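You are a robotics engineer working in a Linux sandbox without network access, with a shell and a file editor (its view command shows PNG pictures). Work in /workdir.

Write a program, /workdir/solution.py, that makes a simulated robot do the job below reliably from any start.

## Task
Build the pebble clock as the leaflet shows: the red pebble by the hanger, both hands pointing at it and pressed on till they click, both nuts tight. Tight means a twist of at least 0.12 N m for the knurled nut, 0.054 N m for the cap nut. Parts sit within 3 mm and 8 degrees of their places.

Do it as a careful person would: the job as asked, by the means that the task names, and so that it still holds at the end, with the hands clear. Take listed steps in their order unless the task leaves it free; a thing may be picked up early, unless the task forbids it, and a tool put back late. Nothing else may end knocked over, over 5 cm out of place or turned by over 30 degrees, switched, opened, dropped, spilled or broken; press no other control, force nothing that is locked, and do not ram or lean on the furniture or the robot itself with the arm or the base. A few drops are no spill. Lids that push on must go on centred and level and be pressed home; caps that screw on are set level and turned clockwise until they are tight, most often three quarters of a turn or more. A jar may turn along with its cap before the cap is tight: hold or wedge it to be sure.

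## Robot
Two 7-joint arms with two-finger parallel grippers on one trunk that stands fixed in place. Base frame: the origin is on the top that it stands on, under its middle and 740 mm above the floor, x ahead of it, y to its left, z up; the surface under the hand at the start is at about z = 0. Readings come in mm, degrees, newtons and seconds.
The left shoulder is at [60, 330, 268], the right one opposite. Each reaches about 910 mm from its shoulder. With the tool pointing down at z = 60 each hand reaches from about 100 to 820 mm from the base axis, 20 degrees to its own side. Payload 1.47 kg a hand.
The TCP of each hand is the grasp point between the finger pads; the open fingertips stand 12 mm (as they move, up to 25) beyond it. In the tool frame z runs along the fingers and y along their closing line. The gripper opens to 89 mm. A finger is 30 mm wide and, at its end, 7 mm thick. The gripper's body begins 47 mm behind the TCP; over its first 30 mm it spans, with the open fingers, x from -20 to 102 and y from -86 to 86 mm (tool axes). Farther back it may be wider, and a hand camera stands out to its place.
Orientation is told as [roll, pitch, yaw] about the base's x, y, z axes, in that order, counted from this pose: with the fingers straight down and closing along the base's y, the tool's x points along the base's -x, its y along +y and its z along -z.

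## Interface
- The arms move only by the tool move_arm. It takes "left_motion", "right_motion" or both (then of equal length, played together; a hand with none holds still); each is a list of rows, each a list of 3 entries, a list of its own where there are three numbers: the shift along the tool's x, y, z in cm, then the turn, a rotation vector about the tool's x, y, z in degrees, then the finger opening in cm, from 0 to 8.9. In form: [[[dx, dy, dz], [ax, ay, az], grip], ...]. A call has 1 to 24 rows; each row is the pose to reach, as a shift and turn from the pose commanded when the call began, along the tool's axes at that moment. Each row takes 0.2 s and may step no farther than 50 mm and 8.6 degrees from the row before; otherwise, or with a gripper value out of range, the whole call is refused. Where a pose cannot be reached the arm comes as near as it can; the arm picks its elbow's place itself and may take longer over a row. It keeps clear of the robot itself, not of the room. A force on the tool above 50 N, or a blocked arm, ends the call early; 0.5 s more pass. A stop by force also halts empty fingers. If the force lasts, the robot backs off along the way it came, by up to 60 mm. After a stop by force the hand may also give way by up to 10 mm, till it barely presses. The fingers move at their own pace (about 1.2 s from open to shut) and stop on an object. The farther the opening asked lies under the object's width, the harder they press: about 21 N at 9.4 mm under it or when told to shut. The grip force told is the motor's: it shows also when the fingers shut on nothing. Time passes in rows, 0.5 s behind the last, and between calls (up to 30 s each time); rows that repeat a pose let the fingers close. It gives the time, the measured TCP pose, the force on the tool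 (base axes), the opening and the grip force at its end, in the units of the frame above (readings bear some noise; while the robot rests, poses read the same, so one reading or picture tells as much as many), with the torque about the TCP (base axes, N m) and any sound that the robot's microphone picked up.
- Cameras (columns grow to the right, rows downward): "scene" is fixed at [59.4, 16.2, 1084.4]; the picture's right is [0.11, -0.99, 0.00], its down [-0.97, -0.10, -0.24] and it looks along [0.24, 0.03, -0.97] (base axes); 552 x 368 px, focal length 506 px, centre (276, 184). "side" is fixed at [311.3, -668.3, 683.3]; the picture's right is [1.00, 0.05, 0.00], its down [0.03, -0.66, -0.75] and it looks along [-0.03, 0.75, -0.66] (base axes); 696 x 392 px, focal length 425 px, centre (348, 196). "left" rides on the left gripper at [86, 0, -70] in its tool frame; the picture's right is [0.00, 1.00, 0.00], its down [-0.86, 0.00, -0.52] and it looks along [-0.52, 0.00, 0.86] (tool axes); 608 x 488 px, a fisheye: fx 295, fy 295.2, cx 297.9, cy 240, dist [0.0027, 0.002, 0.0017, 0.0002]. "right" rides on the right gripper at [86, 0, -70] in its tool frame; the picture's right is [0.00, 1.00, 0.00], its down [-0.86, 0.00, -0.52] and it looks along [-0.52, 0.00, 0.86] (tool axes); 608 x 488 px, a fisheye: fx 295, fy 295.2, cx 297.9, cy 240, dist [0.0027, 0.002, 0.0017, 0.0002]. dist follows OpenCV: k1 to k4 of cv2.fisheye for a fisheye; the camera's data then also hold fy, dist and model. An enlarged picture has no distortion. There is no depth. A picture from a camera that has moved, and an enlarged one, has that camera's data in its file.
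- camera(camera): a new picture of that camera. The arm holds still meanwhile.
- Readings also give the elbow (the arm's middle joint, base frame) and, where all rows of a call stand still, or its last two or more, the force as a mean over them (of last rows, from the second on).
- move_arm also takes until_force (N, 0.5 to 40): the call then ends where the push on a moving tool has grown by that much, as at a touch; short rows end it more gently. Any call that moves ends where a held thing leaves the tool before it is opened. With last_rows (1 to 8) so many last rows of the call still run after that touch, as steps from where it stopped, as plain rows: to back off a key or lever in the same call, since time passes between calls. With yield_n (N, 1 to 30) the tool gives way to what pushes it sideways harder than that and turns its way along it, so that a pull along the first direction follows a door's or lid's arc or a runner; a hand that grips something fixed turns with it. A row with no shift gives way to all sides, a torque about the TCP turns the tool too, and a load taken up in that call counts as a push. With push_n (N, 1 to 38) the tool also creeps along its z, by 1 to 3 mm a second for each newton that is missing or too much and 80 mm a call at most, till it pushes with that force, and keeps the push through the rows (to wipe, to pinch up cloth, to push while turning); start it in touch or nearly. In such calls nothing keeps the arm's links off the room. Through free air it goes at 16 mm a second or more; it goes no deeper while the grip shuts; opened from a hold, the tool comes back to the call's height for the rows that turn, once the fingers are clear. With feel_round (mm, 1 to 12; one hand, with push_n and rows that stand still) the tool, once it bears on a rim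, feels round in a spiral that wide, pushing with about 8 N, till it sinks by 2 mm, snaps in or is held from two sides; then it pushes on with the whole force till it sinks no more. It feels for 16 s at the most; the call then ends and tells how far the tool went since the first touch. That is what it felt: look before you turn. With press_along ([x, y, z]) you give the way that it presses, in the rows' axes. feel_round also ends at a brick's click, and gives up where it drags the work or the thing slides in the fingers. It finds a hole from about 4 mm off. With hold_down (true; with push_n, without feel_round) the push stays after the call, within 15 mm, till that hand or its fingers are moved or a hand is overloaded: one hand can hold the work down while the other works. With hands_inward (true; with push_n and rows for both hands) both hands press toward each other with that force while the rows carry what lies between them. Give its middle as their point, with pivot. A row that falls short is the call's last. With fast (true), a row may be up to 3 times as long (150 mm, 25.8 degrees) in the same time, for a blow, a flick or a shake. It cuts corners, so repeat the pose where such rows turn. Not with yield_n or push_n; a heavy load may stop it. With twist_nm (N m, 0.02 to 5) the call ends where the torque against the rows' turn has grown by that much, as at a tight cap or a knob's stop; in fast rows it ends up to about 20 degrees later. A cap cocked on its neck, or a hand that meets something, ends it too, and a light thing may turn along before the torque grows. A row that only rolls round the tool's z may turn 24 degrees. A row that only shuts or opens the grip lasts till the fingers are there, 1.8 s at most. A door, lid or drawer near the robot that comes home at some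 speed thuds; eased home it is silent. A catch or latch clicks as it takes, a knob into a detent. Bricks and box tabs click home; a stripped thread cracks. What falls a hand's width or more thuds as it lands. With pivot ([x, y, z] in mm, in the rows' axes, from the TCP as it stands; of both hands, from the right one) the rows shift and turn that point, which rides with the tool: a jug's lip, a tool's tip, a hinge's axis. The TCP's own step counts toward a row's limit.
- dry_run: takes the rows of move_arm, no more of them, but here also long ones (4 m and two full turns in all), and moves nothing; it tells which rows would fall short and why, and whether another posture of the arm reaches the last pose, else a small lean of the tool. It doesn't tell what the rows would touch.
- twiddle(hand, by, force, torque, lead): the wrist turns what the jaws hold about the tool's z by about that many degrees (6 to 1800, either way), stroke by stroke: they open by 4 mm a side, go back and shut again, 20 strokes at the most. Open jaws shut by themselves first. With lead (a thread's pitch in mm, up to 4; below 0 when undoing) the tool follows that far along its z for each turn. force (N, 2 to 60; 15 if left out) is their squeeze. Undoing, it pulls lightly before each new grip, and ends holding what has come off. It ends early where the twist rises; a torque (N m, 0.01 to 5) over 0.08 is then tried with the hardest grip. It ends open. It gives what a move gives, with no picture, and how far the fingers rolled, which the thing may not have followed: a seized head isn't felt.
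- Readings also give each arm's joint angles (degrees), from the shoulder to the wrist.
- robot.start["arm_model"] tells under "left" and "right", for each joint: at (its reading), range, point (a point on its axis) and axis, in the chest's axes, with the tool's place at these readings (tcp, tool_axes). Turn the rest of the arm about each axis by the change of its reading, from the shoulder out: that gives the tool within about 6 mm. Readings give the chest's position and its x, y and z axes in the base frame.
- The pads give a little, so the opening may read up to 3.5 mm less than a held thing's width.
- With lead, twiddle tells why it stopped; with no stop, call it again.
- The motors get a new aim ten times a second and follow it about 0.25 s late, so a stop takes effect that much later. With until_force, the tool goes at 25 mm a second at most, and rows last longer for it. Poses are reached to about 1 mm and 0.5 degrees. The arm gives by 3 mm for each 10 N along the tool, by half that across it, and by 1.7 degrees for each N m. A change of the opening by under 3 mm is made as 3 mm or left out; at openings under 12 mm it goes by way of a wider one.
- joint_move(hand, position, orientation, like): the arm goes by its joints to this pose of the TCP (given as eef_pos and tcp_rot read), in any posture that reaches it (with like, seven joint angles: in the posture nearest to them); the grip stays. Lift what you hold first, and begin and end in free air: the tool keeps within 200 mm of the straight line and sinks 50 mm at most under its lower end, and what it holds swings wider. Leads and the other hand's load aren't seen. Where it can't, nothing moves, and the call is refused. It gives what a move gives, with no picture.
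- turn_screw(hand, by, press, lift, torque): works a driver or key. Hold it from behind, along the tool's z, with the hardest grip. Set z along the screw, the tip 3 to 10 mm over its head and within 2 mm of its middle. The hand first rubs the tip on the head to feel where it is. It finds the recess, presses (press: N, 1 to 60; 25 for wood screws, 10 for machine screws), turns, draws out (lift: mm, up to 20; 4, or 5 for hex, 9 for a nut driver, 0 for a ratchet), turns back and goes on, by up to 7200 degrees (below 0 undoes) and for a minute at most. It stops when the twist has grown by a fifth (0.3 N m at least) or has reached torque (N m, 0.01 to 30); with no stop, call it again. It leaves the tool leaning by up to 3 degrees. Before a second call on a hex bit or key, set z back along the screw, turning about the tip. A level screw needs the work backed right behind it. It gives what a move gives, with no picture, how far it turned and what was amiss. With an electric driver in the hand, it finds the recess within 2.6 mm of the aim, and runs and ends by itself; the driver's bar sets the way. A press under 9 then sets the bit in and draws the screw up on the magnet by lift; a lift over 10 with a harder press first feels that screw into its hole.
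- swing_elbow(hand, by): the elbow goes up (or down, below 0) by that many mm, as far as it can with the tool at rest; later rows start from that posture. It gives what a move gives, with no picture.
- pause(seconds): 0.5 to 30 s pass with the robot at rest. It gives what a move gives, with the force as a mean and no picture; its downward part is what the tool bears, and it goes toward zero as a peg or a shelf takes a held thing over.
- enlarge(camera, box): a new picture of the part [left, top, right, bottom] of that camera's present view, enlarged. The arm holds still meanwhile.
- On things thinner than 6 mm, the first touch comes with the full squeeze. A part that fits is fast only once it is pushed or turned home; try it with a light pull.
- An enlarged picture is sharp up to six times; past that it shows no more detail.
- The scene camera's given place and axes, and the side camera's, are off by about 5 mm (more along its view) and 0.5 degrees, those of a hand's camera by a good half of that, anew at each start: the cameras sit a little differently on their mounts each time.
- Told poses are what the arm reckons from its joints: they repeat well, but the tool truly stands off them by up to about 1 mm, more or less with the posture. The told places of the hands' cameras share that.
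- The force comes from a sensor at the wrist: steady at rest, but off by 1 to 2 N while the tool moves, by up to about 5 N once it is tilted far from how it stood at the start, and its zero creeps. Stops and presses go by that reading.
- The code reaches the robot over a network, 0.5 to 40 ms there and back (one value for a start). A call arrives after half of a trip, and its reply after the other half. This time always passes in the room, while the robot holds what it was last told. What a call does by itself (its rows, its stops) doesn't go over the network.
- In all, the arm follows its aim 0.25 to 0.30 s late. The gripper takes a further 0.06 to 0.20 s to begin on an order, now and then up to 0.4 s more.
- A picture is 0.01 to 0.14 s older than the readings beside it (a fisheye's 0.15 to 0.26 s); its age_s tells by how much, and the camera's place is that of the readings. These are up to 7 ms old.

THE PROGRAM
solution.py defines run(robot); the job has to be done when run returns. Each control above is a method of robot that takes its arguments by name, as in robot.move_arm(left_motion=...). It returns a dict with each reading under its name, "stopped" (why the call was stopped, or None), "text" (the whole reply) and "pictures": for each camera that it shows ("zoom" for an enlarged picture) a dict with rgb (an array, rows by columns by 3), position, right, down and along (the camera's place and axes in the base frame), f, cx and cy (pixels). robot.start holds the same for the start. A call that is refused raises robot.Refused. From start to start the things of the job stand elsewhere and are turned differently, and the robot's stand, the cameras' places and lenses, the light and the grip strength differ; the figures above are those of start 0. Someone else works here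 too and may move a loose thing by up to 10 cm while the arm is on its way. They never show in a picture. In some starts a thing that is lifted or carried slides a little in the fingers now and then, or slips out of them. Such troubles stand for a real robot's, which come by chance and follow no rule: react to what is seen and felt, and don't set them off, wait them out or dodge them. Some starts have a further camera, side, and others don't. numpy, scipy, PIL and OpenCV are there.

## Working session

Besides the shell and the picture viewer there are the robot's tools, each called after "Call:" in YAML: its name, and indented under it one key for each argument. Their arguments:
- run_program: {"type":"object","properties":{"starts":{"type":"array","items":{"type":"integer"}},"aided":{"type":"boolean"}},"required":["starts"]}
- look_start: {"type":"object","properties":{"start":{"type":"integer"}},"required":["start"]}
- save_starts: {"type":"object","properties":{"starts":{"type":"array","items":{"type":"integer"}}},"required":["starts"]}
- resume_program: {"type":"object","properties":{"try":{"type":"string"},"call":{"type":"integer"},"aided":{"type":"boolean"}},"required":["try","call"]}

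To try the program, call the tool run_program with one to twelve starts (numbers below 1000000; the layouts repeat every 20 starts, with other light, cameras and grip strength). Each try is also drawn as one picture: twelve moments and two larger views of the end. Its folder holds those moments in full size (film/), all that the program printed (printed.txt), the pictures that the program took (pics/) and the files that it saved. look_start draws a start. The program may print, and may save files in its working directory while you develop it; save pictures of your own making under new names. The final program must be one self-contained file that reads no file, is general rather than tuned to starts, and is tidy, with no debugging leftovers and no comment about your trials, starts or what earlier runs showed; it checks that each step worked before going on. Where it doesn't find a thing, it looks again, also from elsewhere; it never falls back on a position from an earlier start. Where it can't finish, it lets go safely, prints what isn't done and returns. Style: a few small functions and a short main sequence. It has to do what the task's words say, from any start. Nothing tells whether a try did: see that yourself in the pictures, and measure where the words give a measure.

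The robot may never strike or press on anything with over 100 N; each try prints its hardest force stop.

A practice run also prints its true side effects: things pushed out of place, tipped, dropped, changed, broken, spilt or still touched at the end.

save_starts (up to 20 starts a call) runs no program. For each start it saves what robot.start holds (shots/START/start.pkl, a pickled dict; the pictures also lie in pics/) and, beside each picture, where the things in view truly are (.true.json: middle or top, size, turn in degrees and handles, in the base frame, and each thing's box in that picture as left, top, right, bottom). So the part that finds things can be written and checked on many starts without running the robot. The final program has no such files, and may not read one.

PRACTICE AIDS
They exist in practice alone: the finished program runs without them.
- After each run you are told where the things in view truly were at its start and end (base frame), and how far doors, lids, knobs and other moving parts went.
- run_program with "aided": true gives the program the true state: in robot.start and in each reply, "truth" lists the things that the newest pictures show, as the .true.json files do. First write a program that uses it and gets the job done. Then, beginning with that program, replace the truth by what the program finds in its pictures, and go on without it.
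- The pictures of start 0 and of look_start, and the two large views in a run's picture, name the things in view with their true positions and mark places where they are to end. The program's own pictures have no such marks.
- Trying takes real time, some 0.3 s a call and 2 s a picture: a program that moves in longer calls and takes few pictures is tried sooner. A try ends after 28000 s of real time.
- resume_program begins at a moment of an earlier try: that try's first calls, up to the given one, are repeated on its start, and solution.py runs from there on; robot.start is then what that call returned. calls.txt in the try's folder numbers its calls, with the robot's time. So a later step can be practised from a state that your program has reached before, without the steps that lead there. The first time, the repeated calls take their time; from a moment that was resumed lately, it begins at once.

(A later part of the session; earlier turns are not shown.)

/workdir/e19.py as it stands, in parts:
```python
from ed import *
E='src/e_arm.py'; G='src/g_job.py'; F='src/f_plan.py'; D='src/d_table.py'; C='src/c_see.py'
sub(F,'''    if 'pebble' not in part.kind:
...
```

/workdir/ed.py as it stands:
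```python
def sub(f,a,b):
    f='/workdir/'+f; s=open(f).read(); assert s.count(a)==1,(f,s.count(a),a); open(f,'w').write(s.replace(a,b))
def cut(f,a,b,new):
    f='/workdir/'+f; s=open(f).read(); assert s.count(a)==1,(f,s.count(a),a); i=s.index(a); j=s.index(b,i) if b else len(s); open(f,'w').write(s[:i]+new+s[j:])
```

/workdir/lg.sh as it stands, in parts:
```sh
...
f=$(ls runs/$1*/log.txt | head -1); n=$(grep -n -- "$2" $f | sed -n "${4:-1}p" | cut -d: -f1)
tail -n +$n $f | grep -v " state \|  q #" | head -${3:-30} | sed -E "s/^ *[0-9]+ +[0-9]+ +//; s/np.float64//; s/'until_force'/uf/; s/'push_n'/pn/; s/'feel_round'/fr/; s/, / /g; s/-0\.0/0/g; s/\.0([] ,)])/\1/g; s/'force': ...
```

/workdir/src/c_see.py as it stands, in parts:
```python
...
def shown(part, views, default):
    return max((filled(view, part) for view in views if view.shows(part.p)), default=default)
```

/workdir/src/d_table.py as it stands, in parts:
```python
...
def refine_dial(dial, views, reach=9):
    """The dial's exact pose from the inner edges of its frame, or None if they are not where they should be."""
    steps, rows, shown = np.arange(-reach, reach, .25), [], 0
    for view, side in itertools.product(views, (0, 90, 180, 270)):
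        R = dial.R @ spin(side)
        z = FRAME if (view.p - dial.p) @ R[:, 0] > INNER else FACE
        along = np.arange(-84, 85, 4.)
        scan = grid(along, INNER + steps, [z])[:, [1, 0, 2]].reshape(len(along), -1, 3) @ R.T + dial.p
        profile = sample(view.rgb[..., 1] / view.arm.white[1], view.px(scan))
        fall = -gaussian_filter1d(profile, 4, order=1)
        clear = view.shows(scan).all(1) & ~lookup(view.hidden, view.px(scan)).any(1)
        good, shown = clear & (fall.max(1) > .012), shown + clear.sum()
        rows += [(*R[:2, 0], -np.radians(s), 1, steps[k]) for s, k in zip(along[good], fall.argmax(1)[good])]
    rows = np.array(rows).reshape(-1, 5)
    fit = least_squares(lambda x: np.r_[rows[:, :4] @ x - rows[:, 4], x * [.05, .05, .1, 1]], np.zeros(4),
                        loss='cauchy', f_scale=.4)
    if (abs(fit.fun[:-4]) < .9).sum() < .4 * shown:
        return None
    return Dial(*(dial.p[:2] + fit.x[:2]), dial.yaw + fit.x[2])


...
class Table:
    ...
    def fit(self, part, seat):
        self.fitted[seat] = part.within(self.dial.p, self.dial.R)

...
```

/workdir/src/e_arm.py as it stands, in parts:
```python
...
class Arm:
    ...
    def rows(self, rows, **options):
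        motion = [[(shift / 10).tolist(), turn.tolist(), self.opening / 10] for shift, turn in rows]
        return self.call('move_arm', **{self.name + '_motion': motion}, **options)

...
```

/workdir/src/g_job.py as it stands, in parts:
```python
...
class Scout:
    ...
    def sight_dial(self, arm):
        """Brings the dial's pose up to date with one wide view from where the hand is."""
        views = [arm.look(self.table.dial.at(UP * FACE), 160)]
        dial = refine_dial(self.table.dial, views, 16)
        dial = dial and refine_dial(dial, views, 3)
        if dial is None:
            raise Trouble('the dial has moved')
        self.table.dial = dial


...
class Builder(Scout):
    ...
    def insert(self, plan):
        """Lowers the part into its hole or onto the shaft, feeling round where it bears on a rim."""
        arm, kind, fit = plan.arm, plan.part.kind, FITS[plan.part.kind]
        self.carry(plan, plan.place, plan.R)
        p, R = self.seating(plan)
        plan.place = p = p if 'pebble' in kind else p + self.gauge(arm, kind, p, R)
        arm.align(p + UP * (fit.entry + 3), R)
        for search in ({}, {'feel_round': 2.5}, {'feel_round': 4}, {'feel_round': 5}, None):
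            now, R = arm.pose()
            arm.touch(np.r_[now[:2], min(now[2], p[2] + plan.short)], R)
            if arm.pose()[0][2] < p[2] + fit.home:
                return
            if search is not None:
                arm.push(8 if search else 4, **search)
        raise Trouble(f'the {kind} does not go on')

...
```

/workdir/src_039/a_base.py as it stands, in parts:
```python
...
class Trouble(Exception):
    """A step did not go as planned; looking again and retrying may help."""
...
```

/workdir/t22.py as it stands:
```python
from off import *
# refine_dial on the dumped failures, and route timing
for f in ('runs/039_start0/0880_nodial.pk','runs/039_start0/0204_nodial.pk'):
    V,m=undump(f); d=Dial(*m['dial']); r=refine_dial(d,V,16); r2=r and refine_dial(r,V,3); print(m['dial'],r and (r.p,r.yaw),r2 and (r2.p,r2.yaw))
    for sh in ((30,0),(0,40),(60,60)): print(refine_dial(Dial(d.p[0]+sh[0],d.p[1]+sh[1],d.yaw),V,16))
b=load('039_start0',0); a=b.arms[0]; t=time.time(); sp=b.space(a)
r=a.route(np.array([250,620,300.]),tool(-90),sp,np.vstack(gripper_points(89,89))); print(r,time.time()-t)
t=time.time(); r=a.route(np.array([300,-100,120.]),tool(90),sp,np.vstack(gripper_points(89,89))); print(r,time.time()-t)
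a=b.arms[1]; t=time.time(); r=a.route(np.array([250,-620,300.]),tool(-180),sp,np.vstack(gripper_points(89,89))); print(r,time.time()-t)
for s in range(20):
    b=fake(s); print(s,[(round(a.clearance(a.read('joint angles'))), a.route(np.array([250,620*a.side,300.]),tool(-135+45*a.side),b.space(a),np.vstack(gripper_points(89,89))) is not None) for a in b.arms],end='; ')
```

```bash
cd /workdir && cat > e21.py <<'EOF'
from ed import *
D='src/d_table.py'; G='src/g_job.py'
sub(D,"steps, rows, shown = np.arange(-reach, reach, .25), [], 0","steps, rows, shown = np.arange(-reach, reach, .25), [], np.zeros(2)")
sub(D,'''        good, shown = clear & (fall.max(1) > .012), shown + clear.sum()
''','''        good = clear & (fall.max(1) > .012)
        shown[side // 90 % 2] += clear.sum()
''')
sub(D,'''    if (abs(fit.fun[:-4]) < .9).sum() < .4 * shown:
''','''    agree = abs(rows[abs(fit.fun[:-4]) < 1, :2] @ dial.R[:2, :2]).sum(0)      # across each of the dial's axes
    if (agree < .3 * shown - 3).any():
''')
sub(G,'''        dial = dial and refine_dial(dial, views, 3)
        if dial is None:
            raise Trouble('the dial has moved')
        self.table.dial = dial
''','''        if dial is None:
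            raise Trouble('the dial has moved')
        self.table.dial = refine_dial(dial, views, 3) or dial
''')
EOF
python3 e21.py; python3 t22.py | head -8 | cut -c1-200; ./mk.sh dev
```

```text
(np.float64(295.6012000582254), np.float64(67.14517015683175), np.float64(355.093557267078), np.float64(0.0)) (array([295.53231037,  67.14460866,   0.        ]), np.float64(355.07950291815786)) None
None
None
None
(np.float64(301.1719417425777), np.float64(72.56502044895059), np.float64(355.4753535897395), np.float64(0.0)) (array([301.1596725 ,  72.11756317,   0.        ]), np.float64(355.338642679417)) (array(
None
None
None
1693 solution.py
```

Call:
run_program:
  starts: [0,2,7,10,13,1,5,8]
  aided: true

```text
start 0: the program ran to its end; ended at 2522 s after 1449 calls; force stops 0; side effects: none; picture: runs/042_start0/film.png
truly, at the start (base frame, mm): clock dial middle [315.0, 71.0, 33.0], turned -95.0 degrees; pegged pebble middle [360.0, -212.0, 24.0], turned -168.0 degrees; pegged pebble middle [264.0, 366.0, 23.0], turned 85.0 degrees; pegged pebble middle [264.0, 310.0, 23.0], turned -155.0 degrees; pegged pebble middle [300.0, -285.0, 17.0], turned 76.0 degrees; pegged pebble middle [264.0, 254.0, 23.0], turned 43.0 degrees; pegged pebble middle [320.0, 366.0, 23.0], turned -129.0 degrees; pegged pebble middle [402.0, -136.0, 14.0], turned -154.0 degrees; pegged pebble middle [320.0, 310.0, 23.0], turned -136.0 degrees; pegged pebble middle [320.0, 254.0, 23.0], turned 129.0 degrees; pegged pebble middle [399.0, -284.0, 24.0], turned -113.0 degrees; pegged pebble middle [376.0, 366.0, 23.0], turned 177.0 degrees; pegged pebble middle [376.0, 310.0, 23.0], turned -177.0 degrees; knurled nut middle [300.0, -203.0, 18.0], turned 74.0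 degrees; hour hand middle [229.0, -96.0, 5.0], turned -125.0 degrees; minute hand middle [214.0, -297.0, 15.0], turned -55.0 degrees
truly, at the end (base frame, mm): clock dial middle [314.0, 69.0, 33.0], turned -95.0 degrees; pegged pebble middle [366.0, 65.0, 38.0], turned 133.0 degrees; pegged pebble middle [337.0, 125.0, 37.0], turned -113.0 degrees; pegged pebble middle [261.0, 15.0, 37.0], turned -170.0 degrees; pegged pebble middle [294.0, 3.0, 38.0], turned 15.0 degrees; pegged pebble middle [239.0, 40.0, 37.0], turned 29.0 degrees; pegged pebble middle [270.0, 131.0, 37.0], turned -80.0 degrees; pegged pebble middle [233.0, 76.0, 38.0], turned -155.0 degrees; pegged pebble middle [361.0, 100.0, 37.0], turned -113.0 degrees; pegged pebble middle [329.0, 8.0, 37.0], turned 129.0 degrees; pegged pebble middle [305.0, 139.0, 38.0], turned -83.0 degrees; pegged pebble middle [243.0, 109.0, 37.0], turned -150.0 degrees; pegged pebble middle [356.0, 31.0, 37.0], turned 157.0 degrees; knurled nut middle [299.0, 70.0, 38.0], turned 89.0 degrees; hour hand middle [314.0, 68.0, 48.0], turned -96.0 degrees; minute hand middle [322.0, 68.0, 57.0], turned -95.0 degrees
the dial has moved x8
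a part is out of reach x1
The clock is built. x1
2027  2522 end

start 2: the program ran to its end; ended at 2494 s after 1393 calls; force stops 0; side effects: none; picture: runs/042_start2/film.png
truly, at the start (base frame, mm): clock dial middle [237.0, 38.0, 33.0], turned -82.0 degrees; pegged pebble middle [300.0, -200.0, 24.0], turned -152.0 degrees; pegged pebble middle [217.0, 367.0, 23.0], turned 85.0 degrees; pegged pebble middle [216.0, 311.0, 23.0], turned -156.0 degrees; pegged pebble middle [300.0, -260.0, 24.0], turned 14.0 degrees; pegged pebble middle [216.0, 255.0, 23.0], turned 42.0 degrees; pegged pebble middle [273.0, 366.0, 23.0], turned -130.0 degrees; pegged pebble middle [321.0, -154.0, 22.0], turned -167.0 degrees; pegged pebble middle [272.0, 310.0, 23.0], turned -137.0 degrees; pegged pebble middle [272.0, 254.0, 23.0], turned 128.0 degrees; pegged pebble middle [430.0, -248.0, 14.0], turned -26.0 degrees; pegged pebble middle [329.0, 366.0, 23.0], turned 176.0 degrees; pegged pebble middle [328.0, 310.0, 23.0], turned -178.0 degrees; knurled nut middle [240.0, -208.0, 18.0], turned 90.0 degrees; hour hand middle [185.0, -123.0, 6.0], turned -2.0 degrees; minute hand middle [184.0, -389.0, 5.0], turned 136.0 degrees
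truly, at the end (base frame, mm): clock dial middle [237.0, 38.0, 33.0], turned -82.0 degrees; pegged pebble middle [289.0, 46.0, 38.0], turned 168.0 degrees; pegged pebble middle [181.0, 89.0, 37.0], turned 100.0 degrees; pegged pebble middle [169.0, -6.0, 37.0], turned -177.0 degrees; pegged pebble middle [232.0, -31.0, 38.0], turned 24.0 degrees; pegged pebble middle [276.0, 78.0, 37.0], turned 42.0 degrees; pegged pebble middle [197.0, -27.0, 37.0], turned -133.0 degrees; pegged pebble middle [214.0, 103.0, 38.0], turned -150.0 degrees; pegged pebble middle [159.0, 61.0, 37.0], turned -128.0 degrees; pegged pebble middle [286.0, 10.0, 37.0], turned 0.0 degrees; pegged pebble middle [155.0, 26.0, 38.0], turned 4.0 degrees; pegged pebble middle [249.0, 99.0, 37.0], turned 128.0 degrees; pegged pebble middle [265.0, -17.0, 37.0], turned -172.0 degrees; knurled nut middle [223.0, 36.0, 38.0], turned 104.0 degrees; hour hand middle [238.0, 38.0, 48.0], turned -82.0 degrees; minute hand middle [245.0, 40.0, 57.0], turned -80.0 degrees
the part slipped out of the fingers x2
The clock is built. x1
1955  2493 end

start 7: the program ran to its end; ended at 1735 s after 938 calls; force stops 0; side effects: none; picture: runs/042_start7/film.png
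truly, at the start (base frame, mm): clock dial middle [281.0, -6.0, 33.0], turned -10.0 degrees; pegged pebble middle [287.0, -149.0, 11.0], turned 21.0 degrees; pegged pebble middle [214.0, 316.0, 23.0], turned 85.0 degrees; pegged pebble middle [214.0, 260.0, 23.0], turned -155.0 degrees; pegged pebble middle [299.0, -310.0, 24.0], turned 14.0 degrees; pegged pebble middle [214.0, 204.0, 23.0], turned 43.0 degrees; pegged pebble middle [270.0, 316.0, 23.0], turned -129.0 degrees; pegged pebble middle [413.0, -211.0, 14.0], turned 98.0 degrees; pegged pebble middle [270.0, 260.0, 23.0], turned -136.0 degrees; pegged pebble middle [270.0, 204.0, 23.0], turned 129.0 degrees; pegged pebble middle [411.0, -320.0, 14.0], turned -143.0 degrees; pegged pebble middle [326.0, 316.0, 23.0], turned 177.0 degrees; pegged pebble middle [326.0, 260.0, 23.0], turned -177.0 degrees; knurled nut middle [240.0, -258.0, 18.0], turned 90.0 degrees; hour hand middle [169.0, -209.0, 13.0], turned -65.0 degrees; minute hand middle [62.0, -188.0, 5.0], turned -48.0 degrees
truly, at the end (base frame, mm): clock dial middle [280.0, -4.0, 33.0], turned -10.0 degrees; pegged pebble middle [290.0, 48.0, 38.0], turned 45.0 degrees; pegged pebble middle [254.0, 45.0, 37.0], turned 131.0 degrees; pegged pebble middle [226.0, 25.0, 37.0], turned -170.0 degrees; pegged pebble middle [266.0, -86.0, 38.0], turned 13.0 degrees; pegged pebble middle [342.0, 5.0, 37.0], turned 43.0 degrees; pegged pebble middle [234.0, -71.0, 37.0], turned -173.0 degrees; pegged pebble middle [210.0, -8.0, 38.0], turned 67.0 degrees; pegged pebble middle [213.0, -43.0, 37.0], turned -133.0 degrees; pegged pebble middle [302.0, -82.0, 37.0], turned 133.0 degrees; pegged pebble middle [346.0, -30.0, 38.0], turned -143.0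 degrees; pegged pebble middle [330.0, -61.0, 37.0], turned -166.0 degrees; pegged pebble middle [321.0, 33.0, 37.0], turned -163.0 degrees; knurled nut middle [278.0, -19.0, 38.0], turned 118.0 degrees; hour hand middle [280.0, -4.0, 48.0], turned -10.0 degrees; minute hand middle [282.0, 4.0, 57.0], turned -10.0 degrees
the knurled nut is no longer where it was x1
the black pebble is no longer where it was x1
The clock is built. x1
1437  1735 end

start 10: the program ran to its end; ended at 1073 s after 612 calls; force stops 0; side effects: clock hour is still touched; picture: runs/042_start10/film.png
truly, at the start (base frame, mm): clock dial middle [296.0, 48.0, 33.0], turned -92.0 degrees; pegged pebble middle [358.0, -221.0, 24.0], turned -157.0 degrees; pegged pebble middle [264.0, 366.0, 23.0], turned 85.0 degrees; pegged pebble middle [264.0, 310.0, 23.0], turned -155.0 degrees; pegged pebble middle [353.0, -281.0, 24.0], turned 9.0 degrees; pegged pebble middle [264.0, 254.0, 23.0], turned 43.0 degrees; pegged pebble middle [320.0, 366.0, 23.0], turned -129.0 degrees; pegged pebble middle [401.0, -106.0, 14.0], turned 96.0 degrees; pegged pebble middle [320.0, 310.0, 23.0], turned -136.0 degrees; pegged pebble middle [320.0, 254.0, 23.0], turned 129.0 degrees; pegged pebble middle [456.0, -306.0, 14.0], turned 55.0 degrees; pegged pebble middle [376.0, 366.0, 23.0], turned 177.0 degrees; pegged pebble middle [376.0, 310.0, 23.0], turned -177.0 degrees; knurled nut middle [298.0, -224.0, 18.0], turned 86.0 degrees; hour hand middle [203.0, -142.0, 6.0], turned 95.0 degrees; minute hand middle [226.0, -308.0, 13.0], turned -81.0 degrees
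truly, at the end (base frame, mm): clock dial middle [296.0, 45.0, 33.0], turned -92.0 degrees; pegged pebble middle [349.0, 43.0, 38.0], turned 175.0 degrees; pegged pebble middle [313.0, -15.0, 37.0], turned -35.0 degrees; pegged pebble middle [222.0, 14.0, 37.0], turned 143.0 degrees; pegged pebble middle [213.0, 49.0, 38.0], turned 8.0 degrees; pegged pebble middle [339.0, 8.0, 37.0], turned 49.0 degrees; pegged pebble middle [341.0, 78.0, 37.0], turned -123.0 degrees; pegged pebble middle [278.0, -23.0, 38.0], turned 96.0 degrees; pegged pebble middle [249.0, 106.0, 37.0], turned -136.0 degrees; pegged pebble middle [246.0, -12.0, 37.0], turned 133.0 degrees; pegged pebble middle [284.0, 114.0, 38.0], turned -3.0 degrees; pegged pebble middle [224.0, 82.0, 37.0], turned 177.0 degrees; pegged pebble middle [317.0, 103.0, 37.0], turned 139.0 degrees; knurled nut middle [281.0, 46.0, 38.0], turned 82.0 degrees; hour hand middle [279.0, -620.0, 276.0], turned 160.0 degrees; minute hand middle [226.0, -308.0, 13.0], turned -81.0 degrees
the right arm has no free way x20
While clearing the hands: the right arm has no free way x1
Not done: hour hand, minute hand, cap nut x1
 894  1072 end

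start 13: the program ran to its end; ended at 1513 s after 823 calls; force stops 0; side effects: none; picture: runs/042_start13/film.png
truly, at the start (base frame, mm): clock dial middle [294.0, 50.0, 33.0], turned -87.0 degrees; pegged pebble middle [372.0, -209.0, 24.0], turned -147.0 degrees; pegged pebble middle [264.0, 366.0, 23.0], turned 85.0 degrees; pegged pebble middle [264.0, 310.0, 23.0], turned -155.0 degrees; pegged pebble middle [377.0, -269.0, 24.0], turned 19.0 degrees; pegged pebble middle [264.0, 254.0, 23.0], turned 43.0 degrees; pegged pebble middle [320.0, 366.0, 23.0], turned -129.0 degrees; pegged pebble middle [423.0, -110.0, 14.0], turned 2.0 degrees; pegged pebble middle [320.0, 310.0, 23.0], turned -136.0 degrees; pegged pebble middle [320.0, 254.0, 23.0], turned 129.0 degrees; pegged pebble middle [434.0, -263.0, 24.0], turned -92.0 degrees; pegged pebble middle [376.0, 366.0, 23.0], turned 177.0 degrees; pegged pebble middle [376.0, 310.0, 23.0], turned -177.0 degrees; knurled nut middle [313.0, -223.0, 18.0], turned 95.0 degrees; hour hand middle [108.0, -129.0, 5.0], turned 154.0 degrees; minute hand middle [175.0, -240.0, 5.0], turned 34.0 degrees
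truly, at the end (base frame, mm): clock dial middle [294.0, 50.0, 33.0], turned -87.0 degrees; pegged pebble middle [347.0, 53.0, 38.0], turned -148.0 degrees; pegged pebble middle [242.0, 107.0, 37.0], turned 131.0 degrees; pegged pebble middle [337.0, 86.0, 37.0], turned 174.0 degrees; pegged pebble middle [283.0, -18.0, 38.0], turned 19.0 degrees; pegged pebble middle [340.0, 17.0, 37.0], turned 45.0 degrees; pegged pebble middle [223.0, 12.0, 37.0], turned -92.0 degrees; pegged pebble middle [211.0, 45.0, 38.0], turned 1.0 degrees; pegged pebble middle [219.0, 80.0, 37.0], turned -134.0 degrees; pegged pebble middle [249.0, -11.0, 37.0], turned 133.0 degrees; pegged pebble middle [275.0, 118.0, 38.0], turned -92.0 degrees; pegged pebble middle [310.0, 109.0, 37.0], turned 120.0 degrees; pegged pebble middle [317.0, -8.0, 37.0], turned 123.0 degrees; knurled nut middle [279.0, 49.0, 38.0], turned 78.0 degrees; hour hand middle [294.0, 50.0, 48.0], turned -86.0 degrees; minute hand middle [302.0, 50.0, 57.0], turned -87.0 degrees
the part slipped out of the fingers x1
The clock is built. x1
1263  1513 end

start 1: the program ran to its end; ended at 1910 s after 1048 calls; force stops 0; side effects: none; picture: runs/042_start1/film.png
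truly, at the start (base frame, mm): clock dial middle [228.0, 94.0, 33.0], turned 70.0 degrees; pegged pebble middle [311.0, -72.0, 14.0], turned -39.0 degrees; pegged pebble middle [214.0, 416.0, 23.0], turned 85.0 degrees; pegged pebble middle [214.0, 360.0, 23.0], turned -155.0 degrees; pegged pebble middle [299.0, -210.0, 24.0], turned 14.0 degrees; pegged pebble middle [214.0, 304.0, 23.0], turned 43.0 degrees; pegged pebble middle [270.0, 416.0, 23.0], turned -129.0 degrees; pegged pebble middle [393.0, -159.0, 14.0], turned 136.0 degrees; pegged pebble middle [270.0, 360.0, 23.0], turned -136.0 degrees; pegged pebble middle [270.0, 304.0, 23.0], turned 129.0 degrees; pegged pebble middle [405.0, -235.0, 14.0], turned 7.0 degrees; pegged pebble middle [326.0, 416.0, 23.0], turned 177.0 degrees; pegged pebble middle [326.0, 360.0, 23.0], turned -177.0 degrees; knurled nut middle [240.0, -158.0, 18.0], turned 90.0 degrees; hour hand middle [228.0, -106.0, 13.0], turned -26.0 degrees; minute hand middle [228.0, -322.0, 5.0], turned 127.0 degrees
truly, at the end (base frame, mm): clock dial middle [227.0, 94.0, 33.0], turned 70.0 degrees; pegged pebble middle [177.0, 113.0, 38.0], turned 68.0 degrees; pegged pebble middle [253.0, 22.0, 37.0], turned 55.0 degrees; pegged pebble middle [307.0, 101.0, 37.0], turned 158.0 degrees; pegged pebble middle [263.0, 153.0, 38.0], turned 13.0 degrees; pegged pebble middle [229.0, 155.0, 37.0], turned 43.0 degrees; pegged pebble middle [292.0, 133.0, 37.0], turned -113.0 degrees; pegged pebble middle [217.0, 24.0, 38.0], turned 48.0 degrees; pegged pebble middle [189.0, 46.0, 37.0], turned -167.0 degrees; pegged pebble middle [284.0, 38.0, 37.0], turned 152.0 degrees; pegged pebble middle [303.0, 65.0, 38.0], turned 7.0 degrees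; pegged pebble middle [174.0, 78.0, 37.0], turned -153.0 degrees; pegged pebble middle [196.0, 141.0, 37.0], turned -157.0 degrees; knurled nut middle [241.0, 89.0, 38.0], turned 95.0 degrees; hour hand middle [226.0, 94.0, 48.0], turned 70.0 degrees; minute hand middle [219.0, 97.0, 57.0], turned 69.0 degrees
the black pebble is no longer where it was x2
the part slipped out of the fingers x1
The clock is built. x1
1597  1910 end

start 5: the program ran to its end; ended at 2499 s after 1605 calls; force stops 1, the hardest at 50 N; side effects: none; picture: runs/042_start5/film.png
truly, at the start (base frame, mm): clock dial middle [326.0, 55.0, 33.0], turned -85.0 degrees; pegged pebble middle [349.0, -200.0, 24.0], turned -152.0 degrees; pegged pebble middle [264.0, 366.0, 23.0], turned 85.0 degrees; pegged pebble middle [264.0, 310.0, 23.0], turned -155.0 degrees; pegged pebble middle [349.0, -260.0, 24.0], turned 14.0 degrees; pegged pebble middle [264.0, 254.0, 23.0], turned 43.0 degrees; pegged pebble middle [320.0, 366.0, 23.0], turned -129.0 degrees; pegged pebble middle [444.0, -192.0, 14.0], turned -139.0 degrees; pegged pebble middle [320.0, 310.0, 23.0], turned -136.0 degrees; pegged pebble middle [320.0, 254.0, 23.0], turned 129.0 degrees; pegged pebble middle [496.0, -234.0, 14.0], turned -3.0 degrees; pegged pebble middle [376.0, 366.0, 23.0], turned 177.0 degrees; pegged pebble middle [376.0, 310.0, 23.0], turned -177.0 degrees; knurled nut middle [290.0, -208.0, 18.0], turned 90.0 degrees; hour hand middle [215.0, -104.0, 5.0], turned -80.0 degrees; minute hand middle [230.0, -367.0, 5.0], turned 173.0 degrees
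truly, at the end (base frame, mm): clock dial middle [326.0, 55.0, 33.0], turned -85.0 degrees; pegged pebble middle [379.0, 60.0, 38.0], turned 179.0 degrees; pegged pebble middle [373.0, 25.0, 37.0], turned 101.0 degrees; pegged pebble middle [272.0, 110.0, 37.0], turned -157.0 degrees; pegged pebble middle [316.0, -14.0, 38.0], turned 29.0 degrees; pegged pebble middle [367.0, 92.0, 37.0], turned 44.0 degrees; pegged pebble middle [340.0, 115.0, 37.0], turned -98.0 degrees; pegged pebble middle [307.0, 122.0, 38.0], turned -140.0 degrees; pegged pebble middle [350.0, -1.0, 37.0], turned 170.0 degrees; pegged pebble middle [283.0, -7.0, 37.0], turned 134.0 degrees; pegged pebble middle [244.0, 48.0, 38.0], turned -176.0 degrees; pegged pebble middle [256.0, 15.0, 37.0], turned 173.0 degrees; pegged pebble middle [251.0, 83.0, 37.0], turned -158.0 degrees; knurled nut middle [312.0, 54.0, 38.0], turned 105.0 degrees; hour hand middle [327.0, 55.0, 48.0], turned -86.0 degrees; minute hand middle [230.0, -367.0, 5.0], turned 173.0 degrees
a part is out of reach x19
the left arm met something x1
Not done: hour hand, minute hand, cap nut x1
1926  2499 end

start 8: the program ran to its end; ended at 1399 s after 742 calls; force stops 0; side effects: none; picture: runs/042_start8/film.png
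truly, at the start (base frame, mm): clock dial middle [336.0, 56.0, 33.0], turned -91.0 degrees; pegged pebble middle [334.0, -202.0, 24.0], turned -157.0 degrees; pegged pebble middle [264.0, 366.0, 23.0], turned 85.0 degrees; pegged pebble middle [264.0, 310.0, 23.0], turned -155.0 degrees; pegged pebble middle [329.0, -262.0, 24.0], turned 9.0 degrees; pegged pebble middle [264.0, 254.0, 23.0], turned 43.0 degrees; pegged pebble middle [320.0, 366.0, 23.0], turned -129.0 degrees; pegged pebble middle [474.0, -202.0, 14.0], turned 71.0 degrees; pegged pebble middle [320.0, 310.0, 23.0], turned -136.0 degrees; pegged pebble middle [320.0, 254.0, 23.0], turned 129.0 degrees; pegged pebble middle [504.0, -254.0, 14.0], turned -173.0 degrees; pegged pebble middle [376.0, 366.0, 23.0], turned 177.0 degrees; pegged pebble middle [376.0, 310.0, 23.0], turned -177.0 degrees; knurled nut middle [274.0, -205.0, 18.0], turned 85.0 degrees; hour hand middle [254.0, -121.0, 9.0], turned 42.0 degrees; minute hand middle [191.0, -333.0, 9.0], turned 135.0 degrees
truly, at the end (base frame, mm): clock dial middle [335.0, 56.0, 33.0], turned -91.0 degrees; pegged pebble middle [388.0, 55.0, 38.0], turned -169.0 degrees; pegged pebble middle [380.0, 90.0, 37.0], turned 55.0 degrees; pegged pebble middle [287.0, 116.0, 37.0], turned -139.0 degrees; pegged pebble middle [320.0, -11.0, 38.0], turned 9.0 degrees; pegged pebble middle [286.0, -2.0, 37.0], turned 108.0 degrees; pegged pebble middle [355.0, 115.0, 37.0], turned -83.0 degrees; pegged pebble middle [252.0, 58.0, 38.0], turned 26.0 degrees; pegged pebble middle [261.0, 23.0, 37.0], turned -150.0 degrees; pegged pebble middle [379.0, 21.0, 37.0], turned 129.0 degrees; pegged pebble middle [322.0, 124.0, 38.0], turned -159.0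 degrees; pegged pebble middle [353.0, -3.0, 37.0], turned 165.0 degrees; pegged pebble middle [262.0, 91.0, 37.0], turned -161.0 degrees; knurled nut middle [320.0, 57.0, 38.0], turned 97.0 degrees; hour hand middle [336.0, 56.0, 48.0], turned -91.0 degrees; minute hand middle [344.0, 56.0, 57.0], turned -91.0 degrees
The clock is built. x1
1157  1398 end
```

```bash
cd /workdir && f(){ grep -m${5:-1} -B$3 -A$4 "$2" runs/042_start$1/log.txt | grep -v "^--\|state" | sed -E "s/^ *[0-9]+ +[0-9]+ +//; s/'until_force'/uf/; s/'push_n'/pn/; s/'feel_round'/fr/; s/, / /g; s/-0\.0/0/g; s/\.0([] ,)])/\1/g" | cut -c1-${W:-200}; echo; }; declare -f f > fn.sh; sed -i 's/042_start/${RUN:-042}_start/' fn.sh; f 10 "no free way" 9 3; f 5 "out of reach" 22 6; f 5 "met something" 6 2; grep -h resid runs/042*/log.txt | cut -c18-30 | tr '\n' ';'; grep -c half runs/042*/log.txt | tr '\n' ' '
```

```text
inspect #580 grey p [223.7 82.4 43] t0 h175 n 77 sc 0.81 fill 0.99 OK ('d' [0.4 -0.8 0] [0 0 0]) | true d[0.1 -0.4 0.1] t0 y177.0
FITTED grey p [224.1 81.6 43] t0 h176 13
PLAN hour h [205.7 -157.2 7.6] t90 h95 r yaw -85 lean -20 roll 0 off 13.9 depth -2.6 w 9 hold -2.6 -> None [534 -247 31] yaw -145 tip 40 t50 short 1.3 cost [inf 65.7] 1.4s
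inspect #586 hour h [205.7 -157.2 7.6] t90 h95 n 120 sc 0.83 fill 0.98 OK ('d' [0.2 0 -0.1] [1 0 0]) | true d[1.4 0.2 0.4] t90 y95.0
#588 r 3 {uf: 4} [206.1 -161 37.7] [0 -20 -85] F [0.3 0 0.4] g17.6/0 [z6 t90 y95]
#589 r 1 {} [206.1 -161 37.9] [0 -20 -85] F [0 -0.1 1] g9.2/28 [z6 t97 y140]
#590 r 3 {uf: 6} [205.7 -161.4 111.8] [0 -20 -85] F [0.3 0 0] g9.2/28 [z80 t96 y140]
route r [206 -161 112] [571 -299 107] None
Looking again: the right arm has no free way
#591 r 1 {uf: 4} [206 -160.7 136.6] [0 -20 -85] F [0.3 -0.2 0.2] g9.2/27 [z105 t96 y140]
route r [206 -161 137] [571 -299 107] None
Looking again: the right arm has no free way

inspect #676 hour h [199.2 -107.7 4.9] t0 h10 n 124 sc 0.75 fill 0.94 OK ('d' [0.2 0 -0.2] [0 0 0]) | true d[-0.4 -1.1 -0.3] t0 y-80.0
#678 l 3 {uf: 4} [190.3 -113.2 28.6] [0 0 -148] F [0.7 -0.3 0.9] g23.5/0 [z5 t0 y-80]
#679 l 1 {} [190.3 -113.2 28.6] [0 0 -148] F [0.8 -0.1 1.2] g13.9/22 [z5 t0 y-80]
#680 l 3 {uf: 6} [189.9 -113.5 102.3] [0 0 -148] F [0.9 -0.3 0.9] g13.9/22 [z79 t0 y-80]
dial [312.4 52.9 0] 4.8 ('true' [311.6 53.7] 5)
inspect #685 hour h [311.5 53.1 78.1] t1 h5 n 59 sc 0.87 fill 0.99 OK ('d' [-0.5 0.3 0] [0 0 0]) | true d[-0.5 -1 -0.8] t0 y-85.0
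#687 l 8 {uf: 2} [306.1 43.5 94.4] [0 0 -153] F [0.8 0 1.4] g13.9/22 [z71 t1 y-85] STOP6 touch
gauge [-0.3 -0.2 -0.5]
#693 l 22 {uf: 2.5} [303.2 48.3 80] [0 0 -153] F [0.5 0 1.2] g13.9/22 [z56 t1 y-85] STOP17 touch
#694 l 5 {pn: 4} [303.2 48.1 80] [0 0 -153] F [-1.1 1.4 6.1] g13.9/22 [z56 t1 y-85]
#695 l 9 {uf: 2.5} [303.1 48.1 80] [0 0 -153] F [0.4 0 1.4] g13.9/22 [z56 t1 y-85] STOP3 touch
#696 l 5 {pn: 8 fr: 2.5} [302.1 48.6 72] [0 0 -152] F [0.3 -0.3 2.2] g13.9/22 [z49 t1 y-84] the left : [-0.9 0.5 -7.8] STOP5 it sank and bears again or is held from two sides
#697 l 2 {uf: 2.5} [302.4 48.5 72.1] [0 0 -152] F [0.6 -0.2 1.3] g13.9/22 [z49 t1 y-84] STOP2 touch
inspect #698 hour h [311.5 53.1 48.2] t0 h5 n 3 sc 0.00 fill -1.00 NO ('d' [0 0 0] [0 0 0]) | true d[-0.2 -1.4 -0.7] t1 y-84.0
#699 l 5 {pn: 12} [302.5 48.2 71.7] [0 0 -152] F [-2.8 3.2 11] g13.9/22 [z48 t0 y-84]
#700 l 5 {pn: 16} [302.2 47.8 71.2] [0 0 -152] F [-3.9 4.7 15.3] g13.9/22 [z48 t0 y-84]
#701 l 5 {pn: 20} [302.7 48.3 68] [0 0 -152] F [-4.6 5.8 17.6] g13.9/22 [z48 t0 y-84]
#702 l 5 {pn: 1} [303.1 48.3 69.1] [0 0 -152] F [0.7 -0.1 0.8] g13.9/22 [z49 t0 y-85]
#703 l 1 {} [303.1 48.3 69.1] [0 0 -152] F [0.9 -0.2 0.9] g24.5/0 [z48 t4 y-86]
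dial [312.1 53.3 0] 4.9 ('true' [311.6 53.7] 5)
inspect #706 hour h [312.1 53.3 47.5] t0 h5 n 105 sc 0.83 fill 0.95 OK ('d' [-0.6 -0.5 0.8] [0 0 -1]) | true d[-0.2 -1 0.4] t4 y-86.0
Looking again: a part is out of reach
strays 5 loose 2 fitted 13
locate dark [311 53 48] 3 l [('bla' 0 0.31) ('gre' 0 0.3) ('hou' 0.69 0.74)] -> hour h [311.8 53.2 49.2] t0 h4 | true d[0.1 -0.6 1.2] t4 y-86 12s
Looking again: a part is out of reach
strays 4 loose 2 fitted 13
locate dark [312 53 48] 3 l [('bla' 0 0.26) ('gre' 0 0.26) ('hou' 0.67 0.71)] -> hour h [311.6 53.2 48.2] t0 h4 | true d[-0.1 -0.8 0.2] t4 y-86 11s

locate dark [334 54 43] 3 l [('bla' 0 0.38) ('gre' 0 0.38) ('hou' 0.78 0.8)] -> hour h [311.4 53.1 48.1] t0 h4 | true d[-0.2 -0.7 0.1] t4 y-86 11s
Looking again: a part is out of reach
strays 7 loose 2 fitted 13
q #1251 joint_move l [-58 4 -4 131 -15 62 -35] [195 688 118]
#1251 l 0 {'like': [-62.97227734032189 5.304674593137839 0.34379141037265337 129.60357642071853 -15.393372141963475 60.9872930102048 -33.23840964711217]} [195.3 688.2 117.7] [0 -20 -162] F [0.5 0.1 1]
Looking again: the left arm met something
strays 4 loose 2 fitted 13
#1280 l 3 {} [250.2 620.1 320.2] [0 0 -90] F [0.7 0.1 1.1] g88.7/0 [z48 t4 y-86] 

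 0.13 0.45; 0.12 0.49; 0.10 0.32; 0.12 0.54; 0.13 0.40; 0.11 0.31; 0.18 0.51; 0.16 0.38; 0.09 0.38; 0.08 0.19; 0.09 0.40; 0.06 0.20; 0.08 0.19; 0.10 0.33; 0.12 0.33; 0.12 0.34;runs/042_start0/log.txt:0 runs/042_start1/log.txt:0 runs/042_start10/log.txt:0 runs/042_start13/log.txt:0 runs/042_start2/log.txt:0 runs/042_start5/log.txt:2 runs/042_start7/log.txt:0 runs/042_start8/log.txt:0 
```

```bash
cd /workdir && . ./fn.sh; grep -n "locate" runs/042_start5/log.txt | tail -n +17 | grep -v hour | sed -E 's/\[\(.*\)\]//' | cut -c1-90 | awk '{$1="";$2="";$3="";print}' | sed 's/locate//; s/, / /g; s/\.0//g' | sort | uniq -c | sort -rn | head -14; grep -B3 "half" runs/042_start5/log.txt | cut -c1-170 | head -12; grep -A0 "^1251 " runs/042_start5/calls.txt; ls runs/042_start5/12[2-7]*.jpg
```

```text
      1    dark [376 215 9] 5 l -> None 19s
      1    dark [368 214 9] 5 l [] -> None 18s
      1    dark [353 515 9] 5 l -> None 28s
      1    dark [349 511 9] 5 l -> None 24s
      1    dark [346 511 9] 5 l -> None 27s
      1    dark [344 503 9] 5 l -> None 25s
      1    dark [344 503 9] 5 l -> None 24s
      1    dark [343 500 9] 5 l -> None 25s
      1    dark [342 500 9] 5 l -> None 29s
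      1    dark [342 499 9] 5 l -> None 29s
      1     red [230 -364 9] 3 r -> minute [231.8 -345.2 4.7] t0 h-97
      1     dark [550 -330 12] 3 r -> black [546.3 -328.7 10.6] t111
      1     dark [492 -240 9] 3 r -> black [492.7 -238.6 11] t119 h
 518   666    #354 r 1 {} [539.7, -310.4, 38.0] [11.0, 20.0, -80.0] F [-0.1, 0.4, 0.0] g6.1/27 
 521   670    #355 r 3 {'until_force': 6} [525.7, -312.3, 112.8] [11.0, 20.0, -80.0] F [-0.2, 0.2, -0.2] g5.4/27 
 521   670    route r [526.0, -312.0, 113.0] [301.0, 74.0, 168.0] [[472.0, -299.0, 175.0], [303.0, -9.0, 175.0]]
 523   672    half 2 r [-6.0, -10.0, 2.0, 140.0, 31.0, 48.0, -123.0] [6.0, 4.0, -1.0, 139.0, 54.0, 72.0, -50.0] [374.0, -132.0, 135.0]
 525   674    half 2 r [-5.0, 4.0, 10.0, 139.0, 53.0, 71.0, -50.0] [18.0, 18.0, -3.0, 138.0, 77.0, 96.0, 23.0] [303.0, -9.0, 175.0]
1251 1971.6 s joint_move
runs/042_start5/1241_survey.jpg
runs/042_start5/1277_survey.jpg
```

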